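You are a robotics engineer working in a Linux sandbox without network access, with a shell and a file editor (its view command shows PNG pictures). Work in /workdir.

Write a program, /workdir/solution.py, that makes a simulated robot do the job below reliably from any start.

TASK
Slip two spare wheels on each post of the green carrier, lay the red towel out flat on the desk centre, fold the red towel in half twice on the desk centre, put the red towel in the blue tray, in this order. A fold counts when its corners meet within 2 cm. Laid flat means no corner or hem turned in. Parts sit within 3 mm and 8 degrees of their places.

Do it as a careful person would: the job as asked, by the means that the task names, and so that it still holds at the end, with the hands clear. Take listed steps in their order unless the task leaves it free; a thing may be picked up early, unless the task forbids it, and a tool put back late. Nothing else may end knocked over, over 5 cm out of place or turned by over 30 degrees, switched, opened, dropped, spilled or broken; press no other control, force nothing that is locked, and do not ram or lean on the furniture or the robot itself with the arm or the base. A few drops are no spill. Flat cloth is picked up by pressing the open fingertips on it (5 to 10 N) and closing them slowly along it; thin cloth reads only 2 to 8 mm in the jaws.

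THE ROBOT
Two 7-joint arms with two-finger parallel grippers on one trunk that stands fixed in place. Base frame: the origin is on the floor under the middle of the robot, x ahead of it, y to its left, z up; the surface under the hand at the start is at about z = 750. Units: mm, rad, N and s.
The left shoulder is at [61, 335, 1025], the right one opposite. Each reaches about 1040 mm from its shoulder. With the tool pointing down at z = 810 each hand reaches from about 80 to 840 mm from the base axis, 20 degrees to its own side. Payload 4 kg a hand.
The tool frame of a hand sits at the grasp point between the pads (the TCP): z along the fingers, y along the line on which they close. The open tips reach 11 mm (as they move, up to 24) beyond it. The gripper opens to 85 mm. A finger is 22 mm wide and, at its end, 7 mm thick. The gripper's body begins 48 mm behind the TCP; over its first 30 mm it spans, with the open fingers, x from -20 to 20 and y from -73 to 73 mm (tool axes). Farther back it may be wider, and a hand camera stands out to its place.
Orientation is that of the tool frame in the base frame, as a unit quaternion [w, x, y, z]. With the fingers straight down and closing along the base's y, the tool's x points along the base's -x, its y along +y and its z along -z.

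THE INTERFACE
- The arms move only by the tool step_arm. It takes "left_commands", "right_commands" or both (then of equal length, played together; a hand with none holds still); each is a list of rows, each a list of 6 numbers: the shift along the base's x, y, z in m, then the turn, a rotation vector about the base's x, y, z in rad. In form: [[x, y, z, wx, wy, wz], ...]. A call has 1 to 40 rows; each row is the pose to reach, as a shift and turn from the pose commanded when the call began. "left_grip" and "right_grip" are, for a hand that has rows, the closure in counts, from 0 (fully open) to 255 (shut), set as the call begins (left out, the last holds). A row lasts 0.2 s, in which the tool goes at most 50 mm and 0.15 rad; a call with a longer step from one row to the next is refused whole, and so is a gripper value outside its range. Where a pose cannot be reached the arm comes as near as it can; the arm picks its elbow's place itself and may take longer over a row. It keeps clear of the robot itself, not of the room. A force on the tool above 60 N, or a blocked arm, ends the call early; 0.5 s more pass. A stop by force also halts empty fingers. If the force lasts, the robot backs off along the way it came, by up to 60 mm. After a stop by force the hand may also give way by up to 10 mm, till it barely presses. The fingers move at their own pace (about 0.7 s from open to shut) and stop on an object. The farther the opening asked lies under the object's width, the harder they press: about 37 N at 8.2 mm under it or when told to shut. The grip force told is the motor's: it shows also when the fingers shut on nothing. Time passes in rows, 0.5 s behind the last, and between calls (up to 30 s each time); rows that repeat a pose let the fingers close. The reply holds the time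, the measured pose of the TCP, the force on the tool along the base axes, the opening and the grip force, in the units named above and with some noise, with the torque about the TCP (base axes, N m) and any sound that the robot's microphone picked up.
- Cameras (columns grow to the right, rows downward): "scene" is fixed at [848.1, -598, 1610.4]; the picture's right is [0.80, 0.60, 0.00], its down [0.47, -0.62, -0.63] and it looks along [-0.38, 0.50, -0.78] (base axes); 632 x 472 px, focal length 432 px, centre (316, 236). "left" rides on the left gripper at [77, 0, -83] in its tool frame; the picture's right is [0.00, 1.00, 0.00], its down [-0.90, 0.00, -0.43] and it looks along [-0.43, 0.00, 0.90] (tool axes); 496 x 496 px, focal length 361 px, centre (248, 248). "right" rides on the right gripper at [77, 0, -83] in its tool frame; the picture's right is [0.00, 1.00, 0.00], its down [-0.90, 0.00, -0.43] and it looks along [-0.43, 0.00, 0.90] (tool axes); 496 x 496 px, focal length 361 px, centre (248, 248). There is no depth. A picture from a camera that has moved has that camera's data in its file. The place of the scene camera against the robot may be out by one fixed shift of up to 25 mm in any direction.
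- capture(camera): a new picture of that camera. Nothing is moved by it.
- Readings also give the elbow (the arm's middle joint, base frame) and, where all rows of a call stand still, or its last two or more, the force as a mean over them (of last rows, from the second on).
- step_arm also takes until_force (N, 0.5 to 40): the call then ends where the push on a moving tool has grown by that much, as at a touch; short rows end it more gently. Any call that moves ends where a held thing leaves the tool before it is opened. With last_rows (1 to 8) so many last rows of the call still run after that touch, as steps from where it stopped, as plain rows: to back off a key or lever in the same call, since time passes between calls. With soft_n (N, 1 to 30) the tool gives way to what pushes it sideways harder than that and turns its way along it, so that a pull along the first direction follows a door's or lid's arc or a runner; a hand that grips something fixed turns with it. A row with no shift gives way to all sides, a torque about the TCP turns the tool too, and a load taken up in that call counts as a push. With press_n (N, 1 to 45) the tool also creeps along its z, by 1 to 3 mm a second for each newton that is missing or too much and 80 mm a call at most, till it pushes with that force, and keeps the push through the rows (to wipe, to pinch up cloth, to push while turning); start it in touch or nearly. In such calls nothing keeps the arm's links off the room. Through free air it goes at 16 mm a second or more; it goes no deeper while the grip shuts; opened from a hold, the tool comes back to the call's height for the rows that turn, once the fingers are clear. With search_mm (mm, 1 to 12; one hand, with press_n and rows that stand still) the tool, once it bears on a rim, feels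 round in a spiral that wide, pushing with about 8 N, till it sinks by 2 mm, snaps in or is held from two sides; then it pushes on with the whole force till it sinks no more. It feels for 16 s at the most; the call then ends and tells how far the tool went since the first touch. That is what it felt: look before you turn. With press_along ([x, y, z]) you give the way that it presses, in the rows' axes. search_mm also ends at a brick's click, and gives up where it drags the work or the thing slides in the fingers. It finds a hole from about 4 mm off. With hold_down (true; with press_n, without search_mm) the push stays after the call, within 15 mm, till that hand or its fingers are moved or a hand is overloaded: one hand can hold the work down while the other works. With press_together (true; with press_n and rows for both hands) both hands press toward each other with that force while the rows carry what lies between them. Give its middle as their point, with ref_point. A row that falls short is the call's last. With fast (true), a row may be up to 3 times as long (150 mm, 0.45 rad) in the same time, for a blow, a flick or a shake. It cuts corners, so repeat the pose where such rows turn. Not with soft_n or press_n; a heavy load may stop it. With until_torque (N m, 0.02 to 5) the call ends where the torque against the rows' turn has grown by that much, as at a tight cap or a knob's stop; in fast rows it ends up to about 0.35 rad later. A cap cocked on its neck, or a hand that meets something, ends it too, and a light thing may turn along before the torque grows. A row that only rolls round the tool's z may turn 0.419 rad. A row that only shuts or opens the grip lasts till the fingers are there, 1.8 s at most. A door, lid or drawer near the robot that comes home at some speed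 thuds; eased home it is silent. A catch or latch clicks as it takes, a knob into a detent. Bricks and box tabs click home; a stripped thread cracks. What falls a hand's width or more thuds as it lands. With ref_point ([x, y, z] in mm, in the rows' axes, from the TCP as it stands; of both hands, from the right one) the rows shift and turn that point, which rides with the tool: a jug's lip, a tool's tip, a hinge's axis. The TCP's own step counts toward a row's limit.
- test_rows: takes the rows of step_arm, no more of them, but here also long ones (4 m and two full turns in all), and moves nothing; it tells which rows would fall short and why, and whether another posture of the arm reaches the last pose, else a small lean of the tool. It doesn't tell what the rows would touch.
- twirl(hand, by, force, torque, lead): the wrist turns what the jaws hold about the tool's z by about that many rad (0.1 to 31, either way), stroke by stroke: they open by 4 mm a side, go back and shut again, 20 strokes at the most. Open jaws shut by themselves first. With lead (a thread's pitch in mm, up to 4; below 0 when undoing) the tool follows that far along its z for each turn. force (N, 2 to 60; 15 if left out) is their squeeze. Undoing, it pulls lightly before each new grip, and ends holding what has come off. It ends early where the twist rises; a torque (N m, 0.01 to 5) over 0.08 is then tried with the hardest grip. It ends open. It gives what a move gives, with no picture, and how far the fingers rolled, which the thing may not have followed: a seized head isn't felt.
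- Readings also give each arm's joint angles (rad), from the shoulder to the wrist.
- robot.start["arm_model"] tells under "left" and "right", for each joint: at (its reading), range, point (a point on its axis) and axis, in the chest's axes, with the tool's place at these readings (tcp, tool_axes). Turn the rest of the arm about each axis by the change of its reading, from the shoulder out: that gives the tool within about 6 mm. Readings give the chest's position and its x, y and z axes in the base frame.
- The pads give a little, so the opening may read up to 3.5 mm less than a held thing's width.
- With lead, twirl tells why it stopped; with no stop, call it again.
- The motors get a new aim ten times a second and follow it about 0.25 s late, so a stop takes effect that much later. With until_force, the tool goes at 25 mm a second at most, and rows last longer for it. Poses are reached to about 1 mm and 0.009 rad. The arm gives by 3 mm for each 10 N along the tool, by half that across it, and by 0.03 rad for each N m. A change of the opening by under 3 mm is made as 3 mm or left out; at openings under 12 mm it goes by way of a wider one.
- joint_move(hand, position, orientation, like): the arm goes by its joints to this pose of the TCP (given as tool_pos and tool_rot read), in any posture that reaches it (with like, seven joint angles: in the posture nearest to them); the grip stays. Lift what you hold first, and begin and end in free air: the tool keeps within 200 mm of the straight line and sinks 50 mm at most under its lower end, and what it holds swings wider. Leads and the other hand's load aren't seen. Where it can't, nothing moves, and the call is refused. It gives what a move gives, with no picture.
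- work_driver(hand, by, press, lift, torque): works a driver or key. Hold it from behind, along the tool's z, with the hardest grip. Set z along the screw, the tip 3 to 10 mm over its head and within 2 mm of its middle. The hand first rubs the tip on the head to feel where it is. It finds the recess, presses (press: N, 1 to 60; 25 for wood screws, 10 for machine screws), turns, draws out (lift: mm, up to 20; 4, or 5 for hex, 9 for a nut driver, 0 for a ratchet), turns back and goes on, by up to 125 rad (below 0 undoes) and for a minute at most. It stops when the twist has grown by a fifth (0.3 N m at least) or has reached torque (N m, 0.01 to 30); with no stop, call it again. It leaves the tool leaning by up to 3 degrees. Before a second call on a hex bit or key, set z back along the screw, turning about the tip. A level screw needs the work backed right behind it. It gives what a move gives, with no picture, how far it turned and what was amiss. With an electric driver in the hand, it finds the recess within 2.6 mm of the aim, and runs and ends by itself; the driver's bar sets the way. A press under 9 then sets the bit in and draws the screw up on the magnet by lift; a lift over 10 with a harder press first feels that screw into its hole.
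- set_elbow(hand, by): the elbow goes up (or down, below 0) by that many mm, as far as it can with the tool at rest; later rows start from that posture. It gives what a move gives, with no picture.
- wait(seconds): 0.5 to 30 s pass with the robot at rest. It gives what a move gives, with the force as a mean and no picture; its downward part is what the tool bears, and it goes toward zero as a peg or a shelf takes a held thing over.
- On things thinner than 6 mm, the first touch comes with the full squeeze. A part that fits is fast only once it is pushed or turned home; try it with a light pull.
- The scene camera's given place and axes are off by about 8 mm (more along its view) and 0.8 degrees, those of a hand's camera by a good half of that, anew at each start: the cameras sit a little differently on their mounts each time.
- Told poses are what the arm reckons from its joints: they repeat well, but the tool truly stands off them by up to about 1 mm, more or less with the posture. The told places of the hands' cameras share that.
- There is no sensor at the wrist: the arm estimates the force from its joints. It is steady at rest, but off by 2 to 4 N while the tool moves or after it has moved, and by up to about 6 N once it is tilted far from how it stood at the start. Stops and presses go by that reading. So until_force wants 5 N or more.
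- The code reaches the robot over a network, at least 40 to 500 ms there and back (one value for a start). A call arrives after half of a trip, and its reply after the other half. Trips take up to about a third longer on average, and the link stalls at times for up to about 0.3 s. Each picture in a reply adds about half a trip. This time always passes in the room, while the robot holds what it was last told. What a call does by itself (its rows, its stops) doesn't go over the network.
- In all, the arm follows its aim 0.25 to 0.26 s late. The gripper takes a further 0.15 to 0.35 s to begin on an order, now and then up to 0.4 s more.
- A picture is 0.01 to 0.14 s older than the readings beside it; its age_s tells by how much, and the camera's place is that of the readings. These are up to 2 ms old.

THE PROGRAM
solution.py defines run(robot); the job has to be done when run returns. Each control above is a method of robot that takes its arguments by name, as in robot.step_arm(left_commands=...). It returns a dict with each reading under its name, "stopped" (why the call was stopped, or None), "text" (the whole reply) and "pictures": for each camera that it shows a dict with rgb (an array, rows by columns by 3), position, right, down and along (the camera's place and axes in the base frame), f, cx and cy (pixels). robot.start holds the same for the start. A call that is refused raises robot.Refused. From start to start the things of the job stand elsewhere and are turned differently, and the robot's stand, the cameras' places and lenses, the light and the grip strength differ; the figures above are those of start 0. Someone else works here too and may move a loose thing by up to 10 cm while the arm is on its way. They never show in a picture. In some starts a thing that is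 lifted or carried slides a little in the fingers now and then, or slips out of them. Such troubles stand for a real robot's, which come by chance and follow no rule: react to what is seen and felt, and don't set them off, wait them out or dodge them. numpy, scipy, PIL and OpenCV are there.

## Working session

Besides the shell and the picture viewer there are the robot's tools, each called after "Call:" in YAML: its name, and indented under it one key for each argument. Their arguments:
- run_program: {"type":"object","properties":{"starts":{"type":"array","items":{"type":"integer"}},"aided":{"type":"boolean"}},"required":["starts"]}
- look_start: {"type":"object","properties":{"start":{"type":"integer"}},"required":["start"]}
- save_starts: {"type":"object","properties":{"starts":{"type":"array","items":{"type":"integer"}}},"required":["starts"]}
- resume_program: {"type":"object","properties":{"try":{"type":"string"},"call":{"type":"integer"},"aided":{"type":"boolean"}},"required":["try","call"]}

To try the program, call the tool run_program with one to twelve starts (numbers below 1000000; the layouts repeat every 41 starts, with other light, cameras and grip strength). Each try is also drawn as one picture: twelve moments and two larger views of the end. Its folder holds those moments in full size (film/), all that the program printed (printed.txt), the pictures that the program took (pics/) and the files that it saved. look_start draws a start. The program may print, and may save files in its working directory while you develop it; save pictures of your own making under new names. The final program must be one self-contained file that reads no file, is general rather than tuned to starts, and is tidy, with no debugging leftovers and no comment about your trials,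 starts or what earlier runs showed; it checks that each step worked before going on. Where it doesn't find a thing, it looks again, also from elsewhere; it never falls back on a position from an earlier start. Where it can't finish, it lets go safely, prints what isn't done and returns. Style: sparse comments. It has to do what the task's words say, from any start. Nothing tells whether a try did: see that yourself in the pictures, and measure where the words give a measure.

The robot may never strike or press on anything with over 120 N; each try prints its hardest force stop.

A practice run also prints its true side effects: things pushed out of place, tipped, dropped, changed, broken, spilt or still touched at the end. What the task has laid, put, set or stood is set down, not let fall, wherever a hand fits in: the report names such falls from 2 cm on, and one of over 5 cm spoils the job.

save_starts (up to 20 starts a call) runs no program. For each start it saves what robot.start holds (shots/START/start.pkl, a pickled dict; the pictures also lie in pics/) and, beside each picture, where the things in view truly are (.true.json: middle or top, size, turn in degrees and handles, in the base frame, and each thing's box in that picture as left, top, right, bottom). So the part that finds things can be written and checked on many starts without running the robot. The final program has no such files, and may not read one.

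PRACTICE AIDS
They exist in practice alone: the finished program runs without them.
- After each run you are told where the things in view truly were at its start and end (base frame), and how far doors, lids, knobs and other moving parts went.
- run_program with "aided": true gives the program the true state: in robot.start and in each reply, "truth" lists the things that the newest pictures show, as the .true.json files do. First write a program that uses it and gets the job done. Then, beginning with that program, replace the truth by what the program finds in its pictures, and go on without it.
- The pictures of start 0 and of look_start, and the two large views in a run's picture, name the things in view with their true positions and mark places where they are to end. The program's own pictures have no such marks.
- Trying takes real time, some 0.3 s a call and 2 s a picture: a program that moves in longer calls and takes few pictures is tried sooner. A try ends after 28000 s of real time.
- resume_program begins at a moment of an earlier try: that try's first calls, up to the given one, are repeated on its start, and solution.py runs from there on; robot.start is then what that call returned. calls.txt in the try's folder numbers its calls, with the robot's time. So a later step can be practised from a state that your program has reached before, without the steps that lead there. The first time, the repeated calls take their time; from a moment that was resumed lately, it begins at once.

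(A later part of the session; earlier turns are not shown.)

```bash
cd /workdir; ls; cat src/60_towel.py
```

```text
b.sh
dev
pics
runs
shots
solution.py
src
start0
v
# ---------------------------------------------------------------- handling the towel

PINCH_OPENING = 36.
PRESS = {'press_n': 7, 'press_along': [0, 0, -1]}
Grip = namedtuple('Grip', 'point turn side cost')


def touching(point, turn, opening, height=0.):
    """The tool's place when its lowest fingertip is this high over a point of the desk."""
    x, y, z = np.moveaxis(turn.as_matrix(), -1, 0)
    return at(point, DESK + height + 11 * abs(x[..., 2]) + (opening / 2 + 7) * abs(y[..., 2])) - z * tip_length(opening)


def leaning(direction, degrees):
    """The turn that makes fingers which point down lean toward a direction."""
    return Rot.from_rotvec(-np.radians(degrees) * at(left_of(direction), 0))


def wrapped(degrees):
    return (degrees + 180) % 360 - 180


class Desk:
    """The desk's free lane: u runs from the front edge away from the robot, v to the left of the lane's middle."""

    def __init__(self, edge, away, carrier, heap):
        self.origin, self.away, self.leftward, self.heading = edge, away, left_of(away), heading(away)
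        self.carrier, self.heap, self.tray = carrier, heap, None

    def put_tray(self, middle, along):
        self.tray = middle, along * np.sign(along @ self.away)
        right, left = self.uv(self.carrier.corners())[:, 1].max(), self.uv(self.tray_rim())[:, 1].min()
        centre = np.median([right + 240, left - 215, self.uv(self.heap)[1] - 10])
        self.origin = self.spot(0, np.clip(centre, right + 190, left - 180) if left - right > 370 else (left + right) / 2)[:2]

    def spot(self, u, v=0., z=DESK):
        return at(self.origin + u * self.away + v * self.leftward, z)

    def uv(self, points):
        return (np.asarray(points)[..., :2] - self.origin) @ np.array([self.away, self.leftward]).T

    def tray_rim(self):
        middle, along = self.tray
        corners = middle + np.array([[1, 1], [-1, 1], [-1, -1], [1, -1], [1, 1]]) * (TRAY / 2 + 2) @ [along, left_of(along)]
        return at(np.concatenate([np.linspace(a, b, 32) for a, b in zip(corners, corners[1:])]), DESK + 30)

    def obstacles(self):
        stacks = [Wheel(self.carrier.on_post(post, h), UP).circle(TYRE)[::4] for post in (0, 1) for h in (10, 35, 60)]
        return np.concatenate([self.tray_rim(), self.tray_rim() - 18 * UP, self.carrier.corners(), *stacks])

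    def sorted(self, corners):
        """Four corners as [[near left, near right], [far left, far right]]."""
        pairs = corners[np.argsort(corners @ self.away)].reshape(2, 2, 2)
        return np.array([pair[np.argsort(-pair @ self.leftward)] for pair in pairs])


class Laundry:
    def __init__(self, rig, carrier):
        self.rig, self.carrier = rig, carrier
        self.desk, self.middle, self.view, self.bearer, self.missed = None, None, None, None, []

    def overhead(self, target, distance, side=None):
        side = bearing('right', target) if side is None else side
        self.rig.travel({'left': parking('left'), 'right': viewpoint('right', at(target, DESK), distance, side, 25, 8)}, grip=85, hold=2)
        self.view = self.rig.look('right')
        return self.view

    def survey(self):
        """Find the towel and the desk's front edge."""
        away, views = unit(self.carrier.top[:2]), []
        self.middle, whole = self.carrier.top[:2] + 300 * left_of(away) - 80 * away, False
        for back, aside in ((90, 0), (0, 60), (150, -60), (50, 200), (0, -160), (200, 100), (-120, 0)):
            away = unit(self.middle)
            views.append(self.overhead(self.middle - back * away + aside * left_of(away), 540, heading(away)))
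            towel = Towel(views[-1], self.middle)
            if towel.found and not whole:
                self.middle, whole = towel.middle, towel.whole
            edge = whole and front_edge(views, np.array([self.middle, self.carrier.top[:2]]))
            LOG('survey', edge, whole, self.middle)
            if edge:
                self.desk = Desk(*edge, self.carrier, self.middle)
                return
        raise GiveUp("the desk's edge was not found" if whole else 'the towel was not found')

    def find_tray(self, insist=True):
        desk = self.desk
        guess = desk.tray[0] if desk.tray else desk.spot(140, desk.uv(desk.heap)[1] + 320)[:2]
        for ahead, aside in ((0, 0), (0, 110), (0, -110), (120, 0), (-100, 0), (0, 240))[:6 if insist else 1]:
            tray = spot_tray(self.overhead(guess + ahead * desk.away + aside * desk.leftward, 540))
            if tray:
                desk.put_tray(*tray)
                LOG('tray', tray, 'desk', desk.heading, desk.spot(205))
                return
        if insist:
            raise GiveUp('the tray was not found')

    def see(self):
        """The towel, seen whole from above."""
        for distance, back, aside in ((500, 0, 0), (540, 0, 0), (580, 40, 0), (580, 0, 150), (580, 0, -150), (580, 150, 0)):
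            view = self.overhead(self.middle - back * self.desk.away + aside * self.desk.leftward, distance, self.desk.heading)
            towel = Towel(view, self.middle)
            if towel.found:
                self.middle = towel.middle
                if towel.whole:
                    return towel
        raise GiveUp('the towel could not be seen whole')

    def pinch(self, grips, opening=PINCH_OPENING, steps=(26, 16, 0), thick=0., inward=np.zeros(2), least=1.2):
        """Press the open fingertips on the cloth and close them. At a thick edge the hand rolls, so that both tips bear."""
        def rolled(hand, width):
            return leaning(inward, np.degrees(np.arcsin(thick / (max(width, 13) + 7)))) * grips[hand][1]

        def poses(height):
            return {hand: (touching(grips[hand][0], rolled(hand, opening), opening, height), rolled(hand, opening)) for hand in grips}

        rig = self.rig
        rig.travel({**{hand: parking(hand) for hand in HANDS}, **poses(110)}, grip=opening)
        rig.move(poses(30), pace=25)
        rig.move(poses(6), pace=5, hold=1, until_force=10)
        rig.stay(grips, hold=5, **PRESS)
        for width in steps:
            rig.move({hand: (rig.place(hand), rolled(hand, width)) for hand in grips}, hold=2, grip=width, **PRESS)
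        LOG('pinch', {hand: (grips[hand][0], self.tips(hand), rig.opening(hand)) for hand in grips})
        rig.shift({hand: 26 * UP for hand in grips}, pace=13)
        LOG('pinched', {hand: rig.opening(hand) for hand in grips})
        held = self.holding(grips, least)
        if len(held) < len(grips):
            self.missed += [grips[hand][0] for hand in grips if hand not in held]
            rig.shift({hand: -18 * UP for hand in grips}, pace=10)
            self.let_go(grips)
        return len(held) == len(grips)

    def holding(self, hands, least=1.2):
        return [hand for hand in hands if least < self.rig.opening(hand) < 30]

    def tips(self, hand):
        return self.rig.place(hand) + self.rig.turn(hand).apply(24 * UP)

    def carry(self, ways, pace):
        """Lead the fingertips through lists of (point, turn). Returns whether all hands still hold the cloth."""
        poses = {hand: [reaching(hand, *step) for step in way] for hand, way in ways.items()}
        LOG('room', self.rig.room(poses))
        for _ in range(3):
            if not self.rig.follow(poses, pace=pace):
                break
            hand = next(iter(poses))
            done = np.argmin([norm(self.rig.place(hand) - place) for place, _ in poses[hand]])
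            poses = {hand: way[done:] for hand, way in poses.items()}
        return len(self.holding(ways)) == len(ways)

    def let_go(self, hands, opening=40, away=np.zeros(2)):
        self.rig.stay(hands, grip=opening)
        self.carry({hand: [(self.tips(hand) + at(away, z), self.rig.turn(hand)) for z in (45, 100)] for hand in hands}, 25)

    def corner_grips(self, hand, tip, first):
        """The best ways to take a tip; first tells whether the hem follows it counter-clockwise."""
        desk, sign = self.desk, OUTWARD[hand]
        swings, tilts, deeper = (a.ravel() for a in np.meshgrid(np.arange(-90, 136, 15), np.arange(-20, 61, 10), (0, 12, 30)))
        sides = heading(tip.inward) + 15 * np.round((bearing(hand, tip.point) + sign * swings - heading(tip.inward)) / 15)
        turns = Rot.from_euler('ZYX', np.stack([sides, -tilts, 180 + 0 * tilts], 1), degrees=True)
        facing, misses = toward(sides) @ tip.inward, sum(norm(tip.point - p) < 45 for p in self.missed)
        points = tip.point + tip.inward * (16 + 13 * abs(facing) + deeper + 6 * misses)[:, None]
        points += toward(sides) * (np.clip(tilts / 15, -1, 1) * np.where(tilts * facing > 0, 9, 4))[:, None]
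        places = touching(points, turns, PINCH_OPENING)
        reach = stretch(hand, places, turns)
        room = (norm(balls(places, turns)[:, :, None] - desk.obstacles()) - HAND_BALLS[:, 3:]).min((1, 2))
        final = sign * wrapped(sides - heading(tip.inward) + (45 if first else -45) - sign * 90)
        eased = np.clip(final, *((75, 100) if first == (hand == 'left') else (-10, 100)))
        outer = desk.uv(points)[:, 0] - 20 * abs(toward(sides + 90) @ desk.away)
        cost = (abs(tilts) / 80 + deeper / 40 + abs(final - eased) / 70 + 2.5 * np.maximum(abs(facing) - .75, 0) + 9 * (room < 4)
                + np.maximum(12 - room, 0) / 16 + np.maximum(np.maximum(reach - FAR + 8, NEAR - reach), 0) / 8 + np.maximum(-outer, 0) / 10)
        return [Grip(points[i], turns[i], desk.heading + sign * eased[i], cost[i]) for i in np.argsort(cost)[:40]]

    def choose(self, towel):
        """Grips for both hands at the ends of a short hem, or else for one hand at a corner."""
        tips, options = sorted(towel.tips(), key=lambda tip: -tip.score)[:7], []
        worth = {tip.index: tip.score - .15 * sum(norm(tip.point - p) < 45 for p in self.missed) ** 2 for tip in tips}
        ways = {(hand, tip.index, first): self.corner_grips(hand, tip, first) for hand in HANDS for tip in tips for first in (True, False)}
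        for (a, b), (first, second) in itertools.product(itertools.permutations(tips, 2), (HANDS, HANDS[::-1])):
            hem, grips = towel.hem_score(a, b), {first: ways[first, a.index, True], second: ways[second, b.index, False]}
            if hem > .05 and norm(a.point - b.point) > 110:
                left, right = (np.array([balls(touching(g.point, g.turn, PINCH_OPENING), g.turn) for g in grips[hand]]) for hand in HANDS)
                cost = np.add.outer(*([g.cost for g in grips[hand]] for hand in HANDS)) + np.maximum(20 - gap(left[:, None], right), 0) / 6
                i, j = np.unravel_index(cost.argmin(), cost.shape)
                best = {'left': grips['left'][i], 'right': grips['right'][j]}
                crossed = max(between(best['left'].point - best['right'].point, toward(90)) - 90, 0)
                options.append((worth[a.index] + worth[b.index] + hem - .5 * cost.min() - crossed / 20, best))
        for tip, hand in itertools.product(tips, HANDS):
            grip = min(ways[hand, tip.index, True][0], ways[hand, tip.index, False][0], key=lambda g: g.cost)
            options.append((worth[tip.index] + .3 - grip.cost, {hand: grip}))
        score, grips = max(options, key=lambda o: o[0], default=(-9, None))
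        if score < -2:
            raise GiveUp('no corner of the towel can be taken')
        LOG('choose', [round(o[0], 2) for o in sorted(options, key=lambda o: -o[0])[:4]], {h: (g.point, g.turn.as_euler('ZYX', degrees=True)[:2], g.side, g.cost) for h, g in grips.items()})
        return grips

    def upright(self, hand, side):
        return leaning(self.desk.leftward, -7 * OUTWARD[hand]) * pointing(side)

    def hang(self, grips):
        """Lift the towel clear of the desk and pull the held hem taut. Returns the hands' distance."""
        rig, desk = self.rig, self.desk
        start = {hand: self.tips(hand)[:2] for hand in grips}
        middle, line = np.mean(list(start.values()), 0), start['left'] - start['right'] if len(grips) > 1 else np.zeros(2)
        span, ways = np.clip(norm(line), 185, 200) * (len(grips) > 1), {hand: [] for hand in grips}
        for part, z in ((.1, 880), (.4, 990), (.7, 1080), (1, 1150)):
            half = toward(heading(line) + part * wrapped(desk.heading + 90 - heading(line))) * (norm(line) + part * (span - norm(line))) / 2
            for hand, grip in grips.items():
                a, b = (lean_and_side(hand, rig.place(hand), turn) for turn in (rig.turn(hand), self.upright(hand, grip.side)))
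                point = middle + part * (desk.spot(70)[:2] - middle) + OUTWARD[hand] * half
                ways[hand].append((at(point, z), turn_of(a + part * (b - a))))
        if not self.carry(ways, 30) or len(grips) < 2:
            return span
        rig.stay(grips, hold=1)
        rig.shift({hand: at(desk.leftward * OUTWARD[hand] * (300 - span) / 2, 0) for hand in HANDS}, pace=2.5, until_force=5)
        LOG('taut', norm(self.tips('left') - self.tips('right')), [(rig.opening(h), rig.state[h + '_ft_force']) for h in HANDS])
        return norm(self.tips('left') - self.tips('right')) - 5

    def lay(self, grips, span):
        """Draw the hanging towel over the front edge onto the desk."""
        for stage, pace in ((((-35, 1150), (-35, 900)), 45), (((40, 800), (240, 780), (376, 761)), 25)):
            self.carry({hand: [(self.desk.spot(u, OUTWARD[hand] * span / 2, z), self.upright(hand, grip.side)) for u, z in stage]
                        for hand, grip in grips.items()}, pace)
        LOG('laid', [self.rig.opening(h) for h in grips])
        self.let_go(grips)
        self.middle, self.missed = self.desk.spot(205)[:2], []

    def well_placed(self, towel):
        near, far = self.desk.uv(self.desk.sorted(towel.corners()))
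        LOG('placed', near, far)
        return near[:, 0].min() > 7 and abs(heading((far - near).mean(0))) < 12 and norm(far - near).min() > 350 and abs(near + far)[:, 1].max() < 440

    def spread(self):
        """Hang and lay the towel till it lies flat along the lane."""
        for _ in range(14):
            towel = self.see()
            if towel.flaws() <= 1 and self.well_placed(towel):
                LOGPIC(self.rig, self.view, towel)
                return towel
            grips = self.choose(towel)
            LOGPIC(self.rig, self.view, towel, {h: (at(g.point, 0), g.turn) for h, g in grips.items()})
            if self.pinch(grips):
                self.lay(grips, self.hang(grips))
        raise GiveUp('the towel does not lie flat')

    def corner_seen(self, view, guess, outward, level=DESK + 3):
        """The towel's outermost point near a guess."""
        towel = Towel(view, guess, level)
        close = towel.outline[norm(towel.outline - guess) < 45] if towel.found else []
        return close[(close @ outward).argmax()] if len(close) else guess

    def match_cameras(self, corner, outward, turn):
        """Correct the left camera on a corner that the right one has measured."""
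        rig = self.rig
        rig.travel({'left': reaching('left', at(corner, DESK + 90), turn), 'right': parking('right')}, hold=2)
        view = rig.look('left')
        miss, ray = at(corner - self.corner_seen(view, corner, outward), 0), unit(at(corner, DESK) - view.place)
        if norm(miss) < 18:
            rig.errors['left'][:3] += (miss - ray * (miss @ ray)) @ view.axes
        LOG('matched', miss, rig.errors['left'])

    def frame(self, towel):
        """The near and far corners, the direction along the towel, and the one toward the hand that will carry it."""
        near, far = self.desk.sorted(towel.corners())
        along = unit((far - near).mean(0))
        return near, far, along, OUTWARD[self.bearer] * left_of(along)

    def first_fold(self, towel):
        """Take the near corners, draw the towel nearer, and lay them on the far ones."""
        near, far, along, aside = self.frame(towel)
        outward = np.outer([1, -1], left_of(along))
        turns, points = [pointing(heading(way)) for way in outward], near + 14 * along - 16 * outward
        self.match_cameras(self.corner_seen(self.view, near[0], outward[0] - along), outward[0] - along, turns[0])
        if not self.pinch(dict(zip(HANDS, zip(points, turns)))):
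            return False
        pull, span = np.clip(norm(far.mean(0)) - 710, 20, 155), norm(points[0] - points[1]) - 3
        start, far = points - pull * along, far - (pull + 18) * along
        for stage in ((0, 786), (.225, 876), (.5, 900), (.7, 866)), ((.9, 805), (1, 776)):
            # The upper layer lies a little aside, since the second fold gives it the shorter way.
            end = far.mean(0) - 37 * along + 10 * aside + np.outer([.5, -.5], unit(far[0] - far[1])) * span
            self.carry({hand: [(at(start[k] + part * (end[k] - start[k]), z), leaning(-outward[k], 5) * turns[k]) for part, z in stage]
                        for k, hand in enumerate(HANDS)}, 28)
            if stage[-1][0] < 1:
                LOG('fold1 guess', far.ravel())
                far = np.array([self.corner_seen(self.rig.look(hand), far[k], along + outward[k]) for k, hand in enumerate(HANDS)])
                along = -left_of(unit(far[0] - far[1]))
                LOG('fold1 seen', far.ravel())
        self.let_go(HANDS, 26)
        self.middle = far.mean(0) - SIDE / 4 * along
        return True

    def second_fold(self, towel):
        """Take one side with one hand behind the other, and lay it on the other side."""
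        near, far, along, aside = self.frame(towel)
        (source, target), backward = np.argsort(far @ aside), unit(near - far)
        outer, inner = sorted(HANDS, key=lambda hand: norm(self.middle - SHOULDER[hand][:2]))
        side, backs = heading(along), {outer: 15, inner: 165}
        tilt = next((t for t in range(16, 50, 2) if max(stretch(outer, at(p, 775), pointing(side, t)) for p in far) < FAR - 15), 50)
        turns = {outer: pointing(side, tilt), inner: pointing(side, tilt + 16)}
        starts = {hand: far[source] + back * backward[source] + 18 * aside for hand, back in backs.items()}
        if not self.pinch({hand: (starts[hand], turns[hand]) for hand in HANDS}, 38, (30, 22, 15, 0), 6, aside, 6.5):
            return False
        corner = far[target] - 14 * aside
        for stage in ((.1, 800), (.3, 840), (.5, 860), (.7, 845)), ((.85, 818), (.95, 798)), ((1, 788),):
            ends = {hand: corner + (back + 1) * backward[target] - 45 * aside for hand, back in backs.items()}
            self.carry({hand: [(at(starts[hand] + part * (ends[hand] - starts[hand]), z), leaning(aside, 16 * (1 - part)) * turns[hand])
                               for part, z in stage] for hand in HANDS}, 20)
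            LOG('fold2 guess', corner)
            corner = self.corner_seen(self.rig.look(outer), corner, along + aside, DESK + 11)
            LOG('fold2 seen', corner, {h: self.tips(h) for h in HANDS})
        self.let_go(HANDS, 28)
        self.middle = corner - HEM / 4 * aside - SIDE / 4 * along
        return True

    def stow(self, towel):
        """Take all layers at the open side, and draw the towel into the tray with its spine trailing."""
        near, far, along, aside = self.frame(towel)
        hand, free = self.bearer, (far @ aside).argmax()
        self.find_tray()
        tray, lengthwise = self.desk.tray
        point, across = far[free] + 88 * unit(near[free] - far[free]) - 27 * aside, OUTWARD[hand] * left_of(lengthwise)
        if not self.pinch({hand: (point, pointing(heading(along)))}, 60, (48, 36, 26, 0), 11, -aside, 11):
            return False

        def way(origin, steps):
            return {hand: [(at(origin + v * across, DESK + z), leaning(-across, lean) * pointing(heading(lengthwise))) for v, z, lean in steps]}

        self.carry(way(point, ((-20, 60, 30), (-50, 120, 35), (-70, 195, 40))), 25)
        self.carry(way(tray, ((-45, 195, 45),)), 25)
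        self.carry(way(tray, ((-45, 135, 45), (-20, 95, 45), (15, 55, 40), (35, 32, 35))), 15)
        self.let_go([hand], 40, 10 * across)
        self.middle = tray
        return True

    def run(self):
        self.survey()
        self.find_tray()
        self.bearer = min(HANDS, key=lambda hand: norm(self.desk.tray[0] - SHOULDER[hand][:2]))
        for steps in ((self.first_fold, self.second_fold), (self.first_fold, self.second_fold, self.stow)):
            towel = self.spread()
            for step in steps:
                for _ in range(3):
                    done = step(towel)
                    if step == self.stow and done:
                        self.find_tray()
                        towel = Towel(self.view, self.middle, DESK + 20)
                    else:
                        towel = self.see()
                    LOGPIC(self.rig, self.view, towel)
                    c = self.desk.sorted(towel.corners())
                    LOG(step.__name__, done, c.ravel(), norm(c[1] - c[0]), norm(c[:, 0] - c[:, 1]), towel.area)
                    if done:
                        break
```

```bash
cd /workdir; cat dev/sum.py; python dev/sum.py 032 11 13 16 3 18 9
```

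```text
import sys,re,ast,numpy as np
np.set_printoptions(precision=0,suppress=True,linewidth=220)
run=sys.argv[1]
num=lambda l:[float(x) for x in re.findall(r'-?\d+\.?\d*',l)]
I=lambda a:np.round(a).astype(int).tolist()
for s in sys.argv[2:]:
    last=None; rounds=0; o=None; out=[]; jaws=''; seen=[]
    for l in open(f'/workdir/runs/{run}_start{s}/log.txt'):
        l=l.rstrip()
        if l.startswith('  look'):
            t=ast.literal_eval(l[l.index('['):])
            if t: last=np.array(t[0][0],float)
        elif l.startswith('tray') and 'desk' in l: hd=np.radians(num(l[l.index('desk'):])[0]); A=np.array([[np.cos(hd),np.sin(hd)],[-np.sin(hd),np.cos(hd)]])
        elif l.startswith('choose'): rounds+=1
        elif l.startswith('matched'):
            P=last[:,:2]@A.T; k=np.argsort(P[:,0]); n,f=k[:2],k[2:]; f=f[np.argsort(-P[f,1])]; n=n[np.argsort(P[n,1])]; o=np.r_[f,n]
            out.append(f'\n  rounds {rounds}'); rounds=0
        elif l.startswith('pinched'): jaws=' '.join('%.0f'%x for x in num(l))
        elif l.startswith('fold1 seen'): seen=' seen-true '+str(I(np.reshape(num(l)[1:],(2,2))-last[o][:2,:2]))
        elif l.startswith('fold2 seen'):
            v=num(l)[1:]; T=np.reshape(v[2:],(2,3)); T=T[(T[:,:2]@A[0]).argmax()]; C=last[o]; k=np.argsort(C[:,2])[:2]; k=k[C[k,2].argmax()]
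            seen=' seen-true '+str(I(np.array(v[:2])-C[k,:2]))
        elif 'SHORT' in l: out.append('\n'+l[:150])
        elif l.startswith('check'): out.append('\n   '+l[:150])
        elif re.match('first_fold|second_fold|stow',l):
            C=last[o]; R=(C[:,:2]-C[0,:2])@A.T; D=np.linalg.norm(R[:,None]-R,axis=2); name,ok=l.split()[:2]; v=num(l)
            if ok!='True': out.append(f'\n   {name} {ok} jaws {jaws}')
            elif name=='first_fold':
                a=(C[0]-C[1])[:2]; a/=np.linalg.norm(a); M=np.array([[a[1],-a[0]],a]).T
                out.append(f'\n   f1 L {I((C[3]-C[0])[:2]@M)} R {I((C[2]-C[1])[:2]@M)} jaws {jaws}{seen} dims {I(v[8:12])}')
            else:
                x=f'{seen} flaps {I((C[:,:2]-T[:2])@A.T)}' if name!='stow' else f' {I(R)}'
                out.append(f'\n   {name[:4]} MAX {D.max():.0f} jaws {jaws}{x} z {I(C[:,2]-750)} dims {I(v[8:12])}')
    print('==',s,''.join(out), f'\n  rounds {rounds} unfinished' if rounds else '')
== 11 
  rounds 7
   f1 L [-6, 9] R [3, 14] jaws 5 4 seen-true [[-2, -4], [0, 5]] dims [198, 203, 285, 289]
   second_fold False jaws 6 9
   second_fold False jaws 6 12
   seco MAX 15 jaws 7 8 seen-true [-6, 10] flaps [[24, 37], [9, 36], [16, 49], [18, 47]] z [5, 32, 13, 7] dims [193, 193, 137, 148]
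  rounds 8
   f1 L [-7, 11] R [3, 10] jaws 4 5 seen-true [[-2, -2], [3, 5]] dims [190, 188, 284, 286]
   seco MAX 16 jaws 7 8 seen-true [0, 0] flaps [[22, 40], [10, 41], [11, 51], [15, 50]] z [3, 26, 19, 10] dims [201, 205, 136, 149]
   stow MAX 29 jaws 12 [[0, 0], [23, 14], [22, 19], [20, 17]] z [7, 27, 17, 7] dims [196, 200, 131, 142] 
== 13 
  rounds 2
   f1 L [-11, 11] R [6, 16] jaws 7 4 seen-true [[-4, 4], [3, 3]] dims [193, 190, 285, 286]
   second_fold False jaws 9 3
   second_fold False jaws 8 6
   second_fold False jaws 8 6
  rounds 2
   f1 L [-13, 10] R [6, 11] jaws 3 4 seen-true [[-5, 3], [6, 5]] dims [193, 190, 285, 286]
  SHORT 407.3 ['right hand out of reach, approached as far as the arm can: row 1 (row 1: the arm would meet the other arm; short by 15.0 mm and 0.05 r
   second_fold False jaws 3 8
   second_fold False jaws 8 6
   second_fold False jaws 8 6
   stow False jaws 4
   stow False jaws 4
   stow False jaws 4 
== 16 
  rounds 3
   f1 L [-4, 10] R [2, 13] jaws 4 4 seen-true [[0, -1], [3, 4]] dims [197, 204, 286, 290]
   second_fold False jaws 6 10
   second_fold False jaws 4 8
   second_fold False jaws 6 8
  rounds 2
   f1 L [-6, 11] R [4, 13] jaws 4 4 seen-true [[3, -1], [3, 3]] dims [197, 203, 285, 289]
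  SHORT 506.0 ['right hand out of reach, approached as far as the arm can: row 5 (row 5: the arm would meet the other arm; short by 36.0 mm and 0.0 ra
   seco MAX 13 jaws 7 8 seen-true [3, -1] flaps [[20, 34], [7, 37], [12, 41], [16, 46]] z [5, 28, 14, 8] dims [193, 201, 135, 145]
   stow False jaws 9
   stow False jaws 10
   stow MAX 18 jaws 13 [[0, 0], [-1, 13], [3, 16], [-4, 18]] z [7, 30, 17, 7] dims [176, 191, 132, 144] 
== 3 
  rounds 2
   f1 L [-5, 9] R [2, 13] jaws 4 4 seen-true [[0, 2], [2, 2]] dims [189, 188, 284, 287]
   seco MAX 24 jaws 13 7 seen-true [-1, -2] flaps [[24, 35], [6, 26], [8, 48], [20, 45]] z [3, 25, 15, 11] dims [203, 204, 135, 155]
  rounds 5
   f1 L [-1, 9] R [-1, 12] jaws 4 4 seen-true [[4, -5], [5, 4]] dims [187, 188, 283, 285]
   second_fold False jaws 12 6
   seco MAX 19 jaws 9 7 seen-true [-1, -1] flaps [[22, 38], [11, 39], [13, 55], [22, 47]] z [4, 25, 12, 9] dims [206, 203, 133, 153]
   stow MAX 25 jaws 11 [[0, 0], [24, 3], [19, 17], [15, 15]] z [7, 22, 11, 7] dims [166, 195, 127, 149] 
== 18 
  rounds 2
   f1 L [-6, 11] R [3, 11] jaws 5 4 seen-true [[2, -1], [3, 3]] dims [189, 190, 286, 289]
   second_fold False jaws 5 14
   second_fold False jaws 5 9
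   seco MAX 16 jaws 7 14 seen-true [-2, 0] flaps [[23, 35], [13, 33], [13, 48], [20, 45]] z [3, 31, 15, 11] dims [197, 208, 141, 153]
  rounds 3
   f1 L [-2, 10] R [4, 13] jaws 5 5 seen-true [[6, -3], [4, 3]] dims [199, 202, 284, 292]
   second_fold False jaws 4 12
   second_fold False jaws 4 14
   second_fold False jaws 5 12
   stow False jaws 4
   stow False jaws 5
   stow False jaws 6 
== 9 
  rounds 3
   f1 L [-9, 9] R [5, 15] jaws 5 4 seen-true [[-5, -1], [2, 3]] dims [189, 189, 283, 286]
   second_fold False jaws 13 4
   second_fold False jaws 8 5
   seco MAX 17 jaws 9 12 seen-true [6, -9] flaps [[18, 49], [12, 38], [15, 55], [11, 55]] z [3, 33, 21, 8] dims [198, 205, 138, 146]
  rounds 3
   f1 L [-3, 11] R [3, 12] jaws 5 3 seen-true [[-2, -4], [3, 4]] dims [196, 199, 285, 287]
   second_fold False jaws 14 3
   second_fold False jaws 12 5
   second_fold False jaws 8 6
   stow MAX 376 jaws 13 [[0, 0], [-157, -217], [-92, -97], [-128, 158]] z [3, 3, 15, 7] dims [279, 163, 306, 246] 
```

```bash
cd /workdir; cat dev/plans.py; cat src/40_rig.py; cat src/30_cloth.py
```

```text
import sys,glob,cv2,numpy as np,os
run=sys.argv[1]; S=sys.argv[2:]
sc=float(os.environ.get('SC',.48)); W=int(os.environ.get('W',8)); rows=[]
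a,b=[int(x) if x else None for x in os.environ.get('R',':').split(':')]
for s in S:
    F=sorted(glob.glob(f'/workdir/runs/{run}_start{s}/plan_*.jpg'))[a:b]
    ims=[cv2.resize(cv2.imread(f),None,fx=sc,fy=sc,interpolation=cv2.INTER_AREA) for f in F]
    for im,f in zip(ims,F): cv2.putText(im,f'{s}: {int(f[-9:-4])/10}',(4,16),0,.55,(255,0,0),1)
    rows+=ims
while len(rows)%W: rows.append(rows[0]*0)
cv2.imwrite('/workdir/v/a.png',np.vstack([np.hstack(rows[i:i+W]) for i in range(0,len(rows),W)]))
# ---------------------------------------------------------------- arms

FAR, NEAR = 695., 300.
OUTWARD = {'left': 1, 'right': -1}
HAND_BALLS = np.array([[0, 0, 12, 13], [0, 20, 12, 13], [0, -20, 12, 13], [0, 30, -15, 18], [0, -30, -15, 18], [0, 38, -45, 25], [0, -38, -45, 25],
                       [0, 0, -80, 44], [80, 0, -92, 28], [0, 0, -130, 44], [50, 22, -172, 25], [50, -22, -172, 25], [0, 0, -180, 46],
                       [0, 0, -235, 46], [0, 0, -300, 56]], float)


def pointing(side, tilt=0.):
    """Fingers down, the camera toward the heading side, the fingers tilted toward it."""
    return Rot.from_euler('ZYX', [side, -tilt, 180], degrees=True)


def bearing(hand, point):
    return heading(np.asarray(point)[:2] - SHOULDER[hand][:2])


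def wrist(place, turn):
    return place - 310 * turn.apply(UP)


def stretch(hand, place, turn):
    return norm(wrist(place, turn) - SHOULDER[hand])


def balls(place, turn):
    """The middles of the balls that stand for a hand."""
    return place[..., None, :] + HAND_BALLS[:, :3] @ np.swapaxes(turn.as_matrix(), -1, -2)


def gap(first, second):
    """The room between two hands, given as balls."""
    return (norm(first[..., None, :] - second[..., None, :, :]) - HAND_BALLS[:, 3:] - HAND_BALLS[:, 3]).min((-1, -2))


def reaching(hand, tips, turn):
    """The pose with the shut fingertips at a point, leaned as little as the arm's reach allows."""
    leans = np.array(sorted(range(-30, 73, 2), key=abs))
    turns = Rot.from_rotvec(np.radians(leans)[:, None] * at(toward(bearing(hand, tips) - 90), 0)) * turn
    places = tips - turns.apply(24 * UP)
    reach = stretch(hand, places, turns)
    best = np.maximum(np.maximum(reach - FAR + 12, NEAR + 12 - reach), 0).argmin()
    return places[best], turns[best]


def lean_and_side(hand, place, turn):
    """A turn as lean and camera heading, counted so that the camera never swings past the shoulder."""
    lean = swing(-UP, turn.apply(UP))
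    side, away = heading((lean.inv() * turn).apply([1, 0, 0])), bearing(hand, wrist(place, turn))
    return np.append(lean.as_rotvec(), np.radians(away + (side - away + 180) % 360 - 180))


def turn_of(lean_and_side):
    return Rot.from_rotvec(lean_and_side[:3]) * pointing(np.degrees(lean_and_side[3]))


def viewpoint(hand, target, distance, side, tilt=25., above=0.):
    """The pose within reach, with about this tilt, that shows the target so many degrees above the picture's middle."""
    poses, sight = [], Rot.from_euler('y', above, degrees=True).apply(LENS_ALONG)
    for t in range(-15, 81 - int(above), 2):
        turn = pointing(side, t)
        place = target - turn.apply(LENS_AT + distance * sight)
        place = place + turn.apply(sight) * max(0, DESK + 125 - place[2]) / turn.apply(sight)[2]
        reach = stretch(hand, place, turn)
        poses.append((abs(t - tilt) + 5 * max(reach - FAR, NEAR + 20 - reach, 0), place, turn))
    return min(poses, key=lambda p: p[0])[1:]


class Rig:
    """The robot, with moves to absolute poses and corrected cameras."""

    def __init__(self, robot):
        self.robot, self.state = robot, dict(robot.start)
        self.errors = {camera: np.zeros(6) for camera in (*HANDS, 'scene')}

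    def call(self, name, **arguments):
        reply = getattr(self.robot, name)(**arguments)
        self.state.update(reply)
        LOG('  stop', self.state['clock'], reply['stopped'][:110]) if reply.get('stopped') else None
        LOG('  SHORT', self.state['clock'], [l[:200] for l in reply['text'].split('\n') if 'reach' in l]) if 'reach' in reply['text'] else None
        return reply

    def place(self, hand):
        return np.array(self.state[hand + '_tool_pos'], float)

    def turn(self, hand):
        return Rot.from_quat(np.roll(self.state[hand + '_tool_rot'], -1))

    def pose(self, hand):
        return self.place(hand), self.turn(hand)

    def opening(self, hand):
        return float(self.state[hand + '_width'])

    def rows(self, ways, pace, hold):
        rows, last = {hand: [] for hand in ways}, {hand: self.pose(hand) for hand in ways}
        for goals in zip(*ways.values()):
            legs, n = {}, 1
            for hand, (place, turn) in zip(ways, goals):
                a, b = lean_and_side(hand, *last[hand]), lean_and_side(hand, place, turn)
                if abs(b[3] - a[3]) > 5.7:
                    b[3] -= np.sign(b[3] - a[3]) * 2 * np.pi
                legs[hand] = np.append(last[hand][0], a), np.append(place, b)
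                n = max(n, norm(place - last[hand][0]) / pace, (norm(b[:3] - a[:3]) + abs(b[3] - a[3])) / .135)
                last[hand] = place, turn
            for hand, (a, b) in legs.items():
                for x in np.linspace(a, b, int(np.ceil(n)) + 1)[1:]:
                    rows[hand].append((x[:3], turn_of(x[3:])))
        return {hand: way + way[-1:] * hold for hand, way in rows.items()}

    def follow(self, ways, pace=40., hold=0, grip=None, **options):
        """Lead each hand through its list of poses. Returns why the move was stopped, or None."""
        rows, start = self.rows(ways, pace, hold), {hand: self.pose(hand) for hand in ways}
        while any(rows.values()):
            steps = {hand: np.array([[*(p - start[hand][0]) / 1000, *(r * start[hand][1].inv()).as_rotvec()]
                                     for p, r in way[:40]]) for hand, way in rows.items()}
            n = min(np.append(norm(s[:, 3:]) > 2.9, True).argmax() for s in steps.values())
            orders = {hand + '_commands': s[:n].tolist() for hand, s in steps.items()}
            for hand in ways:
                opening = grip.get(hand) if isinstance(grip, dict) else grip
                if opening is not None:
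                    orders[hand + '_grip'] = int(np.interp(opening, [0, 45.6, 85.2], [228, 120, 0])) if opening else 255
            stopped = self.call('step_arm', **orders, **options).get('stopped')
            if stopped:
                return stopped
            start, rows = {hand: way[n - 1] for hand, way in rows.items()}, {hand: way[n:] for hand, way in rows.items()}
        return None

    def move(self, goals, **options):
        return self.follow({hand: [pose] for hand, pose in goals.items()}, **options)

    def room(self, ways):
        """The least room between the hands while they follow these ways."""
        rows = self.rows({hand: ways.get(hand, [self.pose(hand)] * len(next(iter(ways.values())))) for hand in HANDS}, 25., 0)
        return min(gap(balls(*a), balls(*b)) for a, b in zip(*rows.values()))

    def travel(self, goals, **options):
        """Move both hands through free air, together or in the order that keeps them apart."""
        orders = [{hand: [goals[hand]] for hand in HANDS}]
        orders += [{first: [goals[first]] * 2, second: [self.pose(second), goals[second]]} for first, second in (HANDS, HANDS[::-1])]
        return self.follow(max(orders, key=lambda ways: round(min(self.room(ways), 40) / 4)), **options)

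    def shift(self, shifts, **options):
        return self.move({hand: (self.place(hand) + by, self.turn(hand)) for hand, by in shifts.items()}, **options)

    def stay(self, hands, **options):
        return self.shift({hand: 0 for hand in hands}, **options)

    def settle(self, goals, within=.8, **options):
        """Move, and correct till the hands are there."""
        for _ in range(4):
            stopped = self.move(goals, hold=1, **options)
            if stopped or all(norm(self.place(h) - p) < within and (self.turn(h) * r.inv()).magnitude() < .02 for h, (p, r) in goals.items()):
                return stopped
        return None

    def repose(self, hand, place, turn):
        """Go to a pose with the elbow up and the wrist in the middle of its range."""
        base = np.radians(bearing(hand, wrist(place, turn))) * (1 if hand == 'right' else -1)
        try:
            self.call('joint_move', hand=hand, position=place.tolist(), orientation=np.roll(turn.as_quat(), 1).tolist(),
                      like=[float(base), .6, 0., 1.4, 0., 1.2, 0.])
        except self.robot.Refused:
            self.move({hand: (place, turn)})

    def look(self, camera):
        """A picture, taken with the camera at rest."""
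        for _ in range(5):
            before = self.pose(camera) if camera in HANDS else None
            picture = self.call('capture', camera=camera)['pictures'][camera]
            if before is None or (norm(self.place(camera) - before[0]) < .45 and (self.turn(camera) * before[1].inv()).magnitude() < .004):
                break
        view = View(picture, self.errors[camera])
        if camera in HANDS:
            view.hide_fingers(*self.pose(camera), self.opening(camera))
        LOG('  look', camera, self.state['clock'], [(t['own_corners'], t['lies_open'], t['top_z']) for t in self.state.get('truth', []) if t['name'] == 'red towel'])
        return view

    def look_from(self, hand, pose, **options):
        self.move({hand: pose}, hold=2, **options)
        return self.look(hand)

    def calibrate(self, hand, middle):
        away, views = bearing(hand, middle), []
        for distance, side, tilt, aside in ((380, 0, 25, 0), (300, -65, 25, -40), (260, 0, 25, -90), (260, 0, 5, 0),
                                            (260, 0, 45, 0), (260, 0, 25, 90), (300, 65, 25, 40)):
            pose = viewpoint(hand, middle + at(aside * toward(away + 90), 0), distance, away + side, tilt)
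            if stretch(hand, *pose) < FAR + 15:
                views.append(self.look_from(hand, pose))
        error = mount_error(views, middle) if len(views) > 2 else None
        if error is not None:
            self.errors[hand] = error
        LOG('calibrated', hand, len(views), self.errors[hand][:3], np.degrees(self.errors[hand][3:]))


def parking(hand):
    return np.array([430., 480. * OUTWARD[hand], 1080.]), pointing(20 * OUTWARD[hand], 10)


# ---------------------------------------------------------------- desk, tray and towel in pictures

HEM, SIDE = 280., 390.
TRAY = np.array([260., 200.])


def disc(radius):
    return cv2.getStructuringElement(cv2.MORPH_ELLIPSE, (2 * int(radius) + 1,) * 2)


def largest_patch(mask):
    outlines = cv2.findContours(mask.astype(np.uint8), cv2.RETR_EXTERNAL, cv2.CHAIN_APPROX_NONE)[0]
    return max(outlines, key=cv2.contourArea)[:, 0] if outlines else np.zeros((0, 2), np.int32)


def fit_line(points):
    line = cv2.fitLine(np.asarray(points, np.float32), cv2.DIST_HUBER, 0, .01, .01).ravel().astype(float)
    return line[2:], line[:2]


def meet(first, second):
    (p, a), (q, b) = first, second
    return p + a * cross2(q - p, b) / (cross2(a, b) or 1e-9)


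def step_edges(view):
    """Places at desk level where the picture turns sharply brighter, and in which direction."""
    grey = cv2.GaussianBlur(np.uint8(100 * np.log(view.rgb.min(2) / 25. + 1)), (0, 0), 1)
    rows, columns = np.nonzero((cv2.Canny(grey, 25, 50, L2gradient=True) > 0) & (cv2.erode(view.clear, disc(4)) > 0))
    pixels, slope = np.stack([columns, rows], 1), np.stack(np.gradient(grey.astype(float))[::-1], -1)[rows, columns]
    places = view.on_level(pixels, DESK)[:, :2]
    return places, left_of(unit(view.on_level(pixels + left_of(unit(slope)), DESK)[:, :2] - places))


def front_edge(views, things):
    """A point on the line before these things on which two views agree, and the direction away from the robot; or None."""
    edges, best = [step_edges(view) for view in views], (80, None, None)
    for away in toward(np.arange(-50, 50, .4) + heading(things[0])) if len(views) > 1 else ():
        facing = [places[brighter @ away > .94] for places, brighter in edges]
        depths = np.arange(-340, -40, 2.) + min(things @ away)
        votes = np.sort([np.convolve(np.histogram(p @ away, depths)[0], np.ones(3), 'same') for p in facing], 0)[-2]
        if votes.max() > best[0]:
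            points = np.concatenate(facing)
            best = votes.max(), points[abs(points @ away - depths[votes.argmax()] - 1) < 6], away
    if best[1] is None:
        return None
    point, along = fit_line(best[1])
    return point, left_of(along) * np.sign(left_of(along) @ best[2])


def spot_tray(view):
    """The tray's middle and long direction, or None unless most of its rim is in view."""
    red, green, blue = cv2.split(cv2.GaussianBlur(view.rgb.astype(np.float32), (0, 0), 1))
    mask = cv2.morphologyEx((blue - red > .12 * blue + 4).astype(np.uint8), cv2.MORPH_OPEN, disc(1))
    for outline in cv2.findContours(mask, cv2.RETR_EXTERNAL, cv2.CHAIN_APPROX_NONE)[0]:
        if len(outline) > 150 and view.inside(outline[:, 0]).all():
            middle, (a, b), angle = cv2.minAreaRect(view.on_level(outline[:, 0], DESK + 28)[:, :2].astype(np.float32))
            if np.all(abs([max(a, b), min(a, b)] - TRAY - 5) < 15):
                return np.array(middle), toward(angle + 90 * (a < b))
    return None


def redness(view):
    red, green, blue = cv2.split(cv2.GaussianBlur(view.rgb.astype(np.float32), (0, 0), .6))
    return (red - green) / (red + 12) - .8 * np.maximum(green - blue, 0) / (red + 12)


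class Towel:
    """The towel's outline on the desk, counter-clockwise in steps of 2 mm, and its stripes."""

    def __init__(self, view, middle, level=DESK + 3):
        self.plan = plan = Plan(middle, 420, 1.)
        red = plan.warp(view, redness(view), level) > .27
        red = cv2.morphologyEx(red.astype(np.uint8), cv2.MORPH_OPEN, disc(2))
        outline = largest_patch(cv2.morphologyEx(red, cv2.MORPH_CLOSE, disc(17)))
        self.mask = cv2.fillPoly(np.zeros_like(red), [outline], 1) if len(outline) else 0 * red
        self.area = float(self.mask.sum())
        self.found = self.area > 6000
        if not self.found:
            return
        self.light = plan.warp(view, view.rgb[..., 0], level).astype(np.float32)
        green = plan.warp(view, view.rgb[..., 1], level)
        stripes = (self.mask > red) & (green > 1.5 * np.median(green[red > 0]))
        self.stripes = cv2.morphologyEx(stripes.astype(np.uint8), cv2.MORPH_OPEN, disc(3))
        self.whole = not (cv2.dilate(self.mask, disc(4)) > plan.warp(view, view.clear, level)).any()
        self.middle = plan.places(np.argwhere(self.mask).mean(0)[::-1])
        points = ndimage.gaussian_filter1d(plan.places(outline), 1.5, axis=0, mode='wrap')
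        if cross2(points, np.roll(points, -1, 0)).sum() < 0:
            points = points[::-1]
        run = np.append(0, np.cumsum(norm(np.diff(points, axis=0))))
        self.outline = np.stack([np.interp(np.arange(0, run[-1], 2), run, p) for p in points.T], 1)
        self.to_stripe = cv2.distanceTransform(1 - self.stripes, cv2.DIST_L2, 3)

    def value(self, image, places):
        return sample(image, self.plan.cells(places))

    def bend(self, span):
        """By how many degrees the outline turns left within span mm of each of its points."""
        back, ahead = self.outline - np.roll(self.outline, span // 2, 0), np.roll(self.outline, -span // 2, 0) - self.outline
        return np.degrees(np.arctan2(cross2(back, ahead), (back * ahead).sum(1)))

    def tips(self):
        """The outline's points that may be corners, each with a score of about 1 for a true one."""
        sharp, mid, wide = self.bend(8), self.bend(20), self.bend(44)
        peaks = np.flatnonzero((mid == ndimage.maximum_filter1d(mid, 21, mode='wrap')) & (mid > 22))
        shade = np.hypot(*np.gradient(cv2.GaussianBlur(np.log(self.light + 10), (0, 0), 1.5)))
        tips = []
        for i in peaks:
            point, edges = self.outline[i], unit(self.outline.take([i - 12, i + 12], 0, mode='wrap') - self.outline[i])
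            inward = unit(left_of(edges[1] - edges[0]))
            patch = point + (np.arange(14, 46, 4)[:, None, None] * toward(heading(inward) + np.arange(-24, 25, 8))).reshape(-1, 2)
            traits = np.array([sharp.take(range(i - 2, i + 3), mode='wrap').max(), mid[i], wide[i],
                               self.value(self.to_stripe, point[None])[0], 100 * self.value(shade, patch).mean()])
            score = (np.clip((traits[0] - 25) / 35, 0, 1) + 2 * np.exp(-((traits[1] - 85) / 30) ** 2) + np.exp(-((traits[2] - 88) / 30) ** 2)
                     + np.clip((traits[3] - 20) / 40, 0, 1) + np.clip(1.5 - traits[4] / 1.5, 0, 1)) / 6
            tips.append(Tip(i, point, inward, score, traits))
        return tips

    def hem_score(self, a, b):
        """How much the outline from tip a to tip b looks like a short hem."""
        way = self.outline.take(range(a.index, b.index + len(self.outline) * (b.index < a.index)), 0, mode='wrap')
        length, gap = 2 * len(way), self.value(self.to_stripe, way)
        return (np.interp(length, [100, 200, 255, 295, 340, 420], [0, .6, 1, 1, .4, 0])
                * np.interp(np.percentile(gap, 5), [3, 15, 50], [.15, .6, 1]))

    def quad(self):
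        """The four corners, counter-clockwise, of the straight sides that fit the outline best."""
        corners = cv2.boxPoints(cv2.minAreaRect(self.outline.astype(np.float32))).astype(float)
        if cross2(corners[1] - corners[0], corners[2] - corners[1]) < 0:
            corners = corners[::-1]
        for _ in range(2):
            sides = np.roll(corners, -1, 0) - corners
            nearest = abs(cross2(unit(sides), self.outline[:, None] - corners)).argmin(1)
            if np.bincount(nearest, minlength=4).min() < 10:
                break
            lines = [fit_line(self.outline[nearest == k]) for k in range(4)]
            corners = np.array([meet(lines[k - 1], lines[k]) for k in range(4)])
        return corners

    def corner_near(self, guess, ahead, back):
        """Where the edges that run from about guess in these two directions meet."""
        lines = []
        for along in (ahead, back):
            offset = self.outline - guess
            on = (abs(offset @ along - 34) < 26) & (abs(cross2(along, offset)) < 16)
            if on.sum() < 8:
                return guess
            point, direction = fit_line(self.outline[on])
            lines.append((point, direction if abs(direction @ along) > .95 else along))
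        return meet(*lines)

    def corners(self):
        quad = self.quad()
        return np.array([self.corner_near(quad[k], unit(quad[(k + 1) % 4] - quad[k]), unit(quad[k - 1] - quad[k])) for k in range(4)])

    def flaws(self):
        """How far the towel is from lying flat: 1 or less counts as flat."""
        corners = self.corners()
        sides = np.sort(norm(np.roll(corners, -1, 0) - corners))
        missing = [norm(self.outline - corner).min() for corner in corners]
        LOG('flaws', sides, missing, self.area / (HEM * SIDE))
        return max(abs(sides - [HEM, HEM, SIDE, SIDE]).max() / 16, max(missing) / 7, (1 - self.area / (HEM * SIDE)) / .05)


Tip = namedtuple('Tip', 'index point inward score traits')
```

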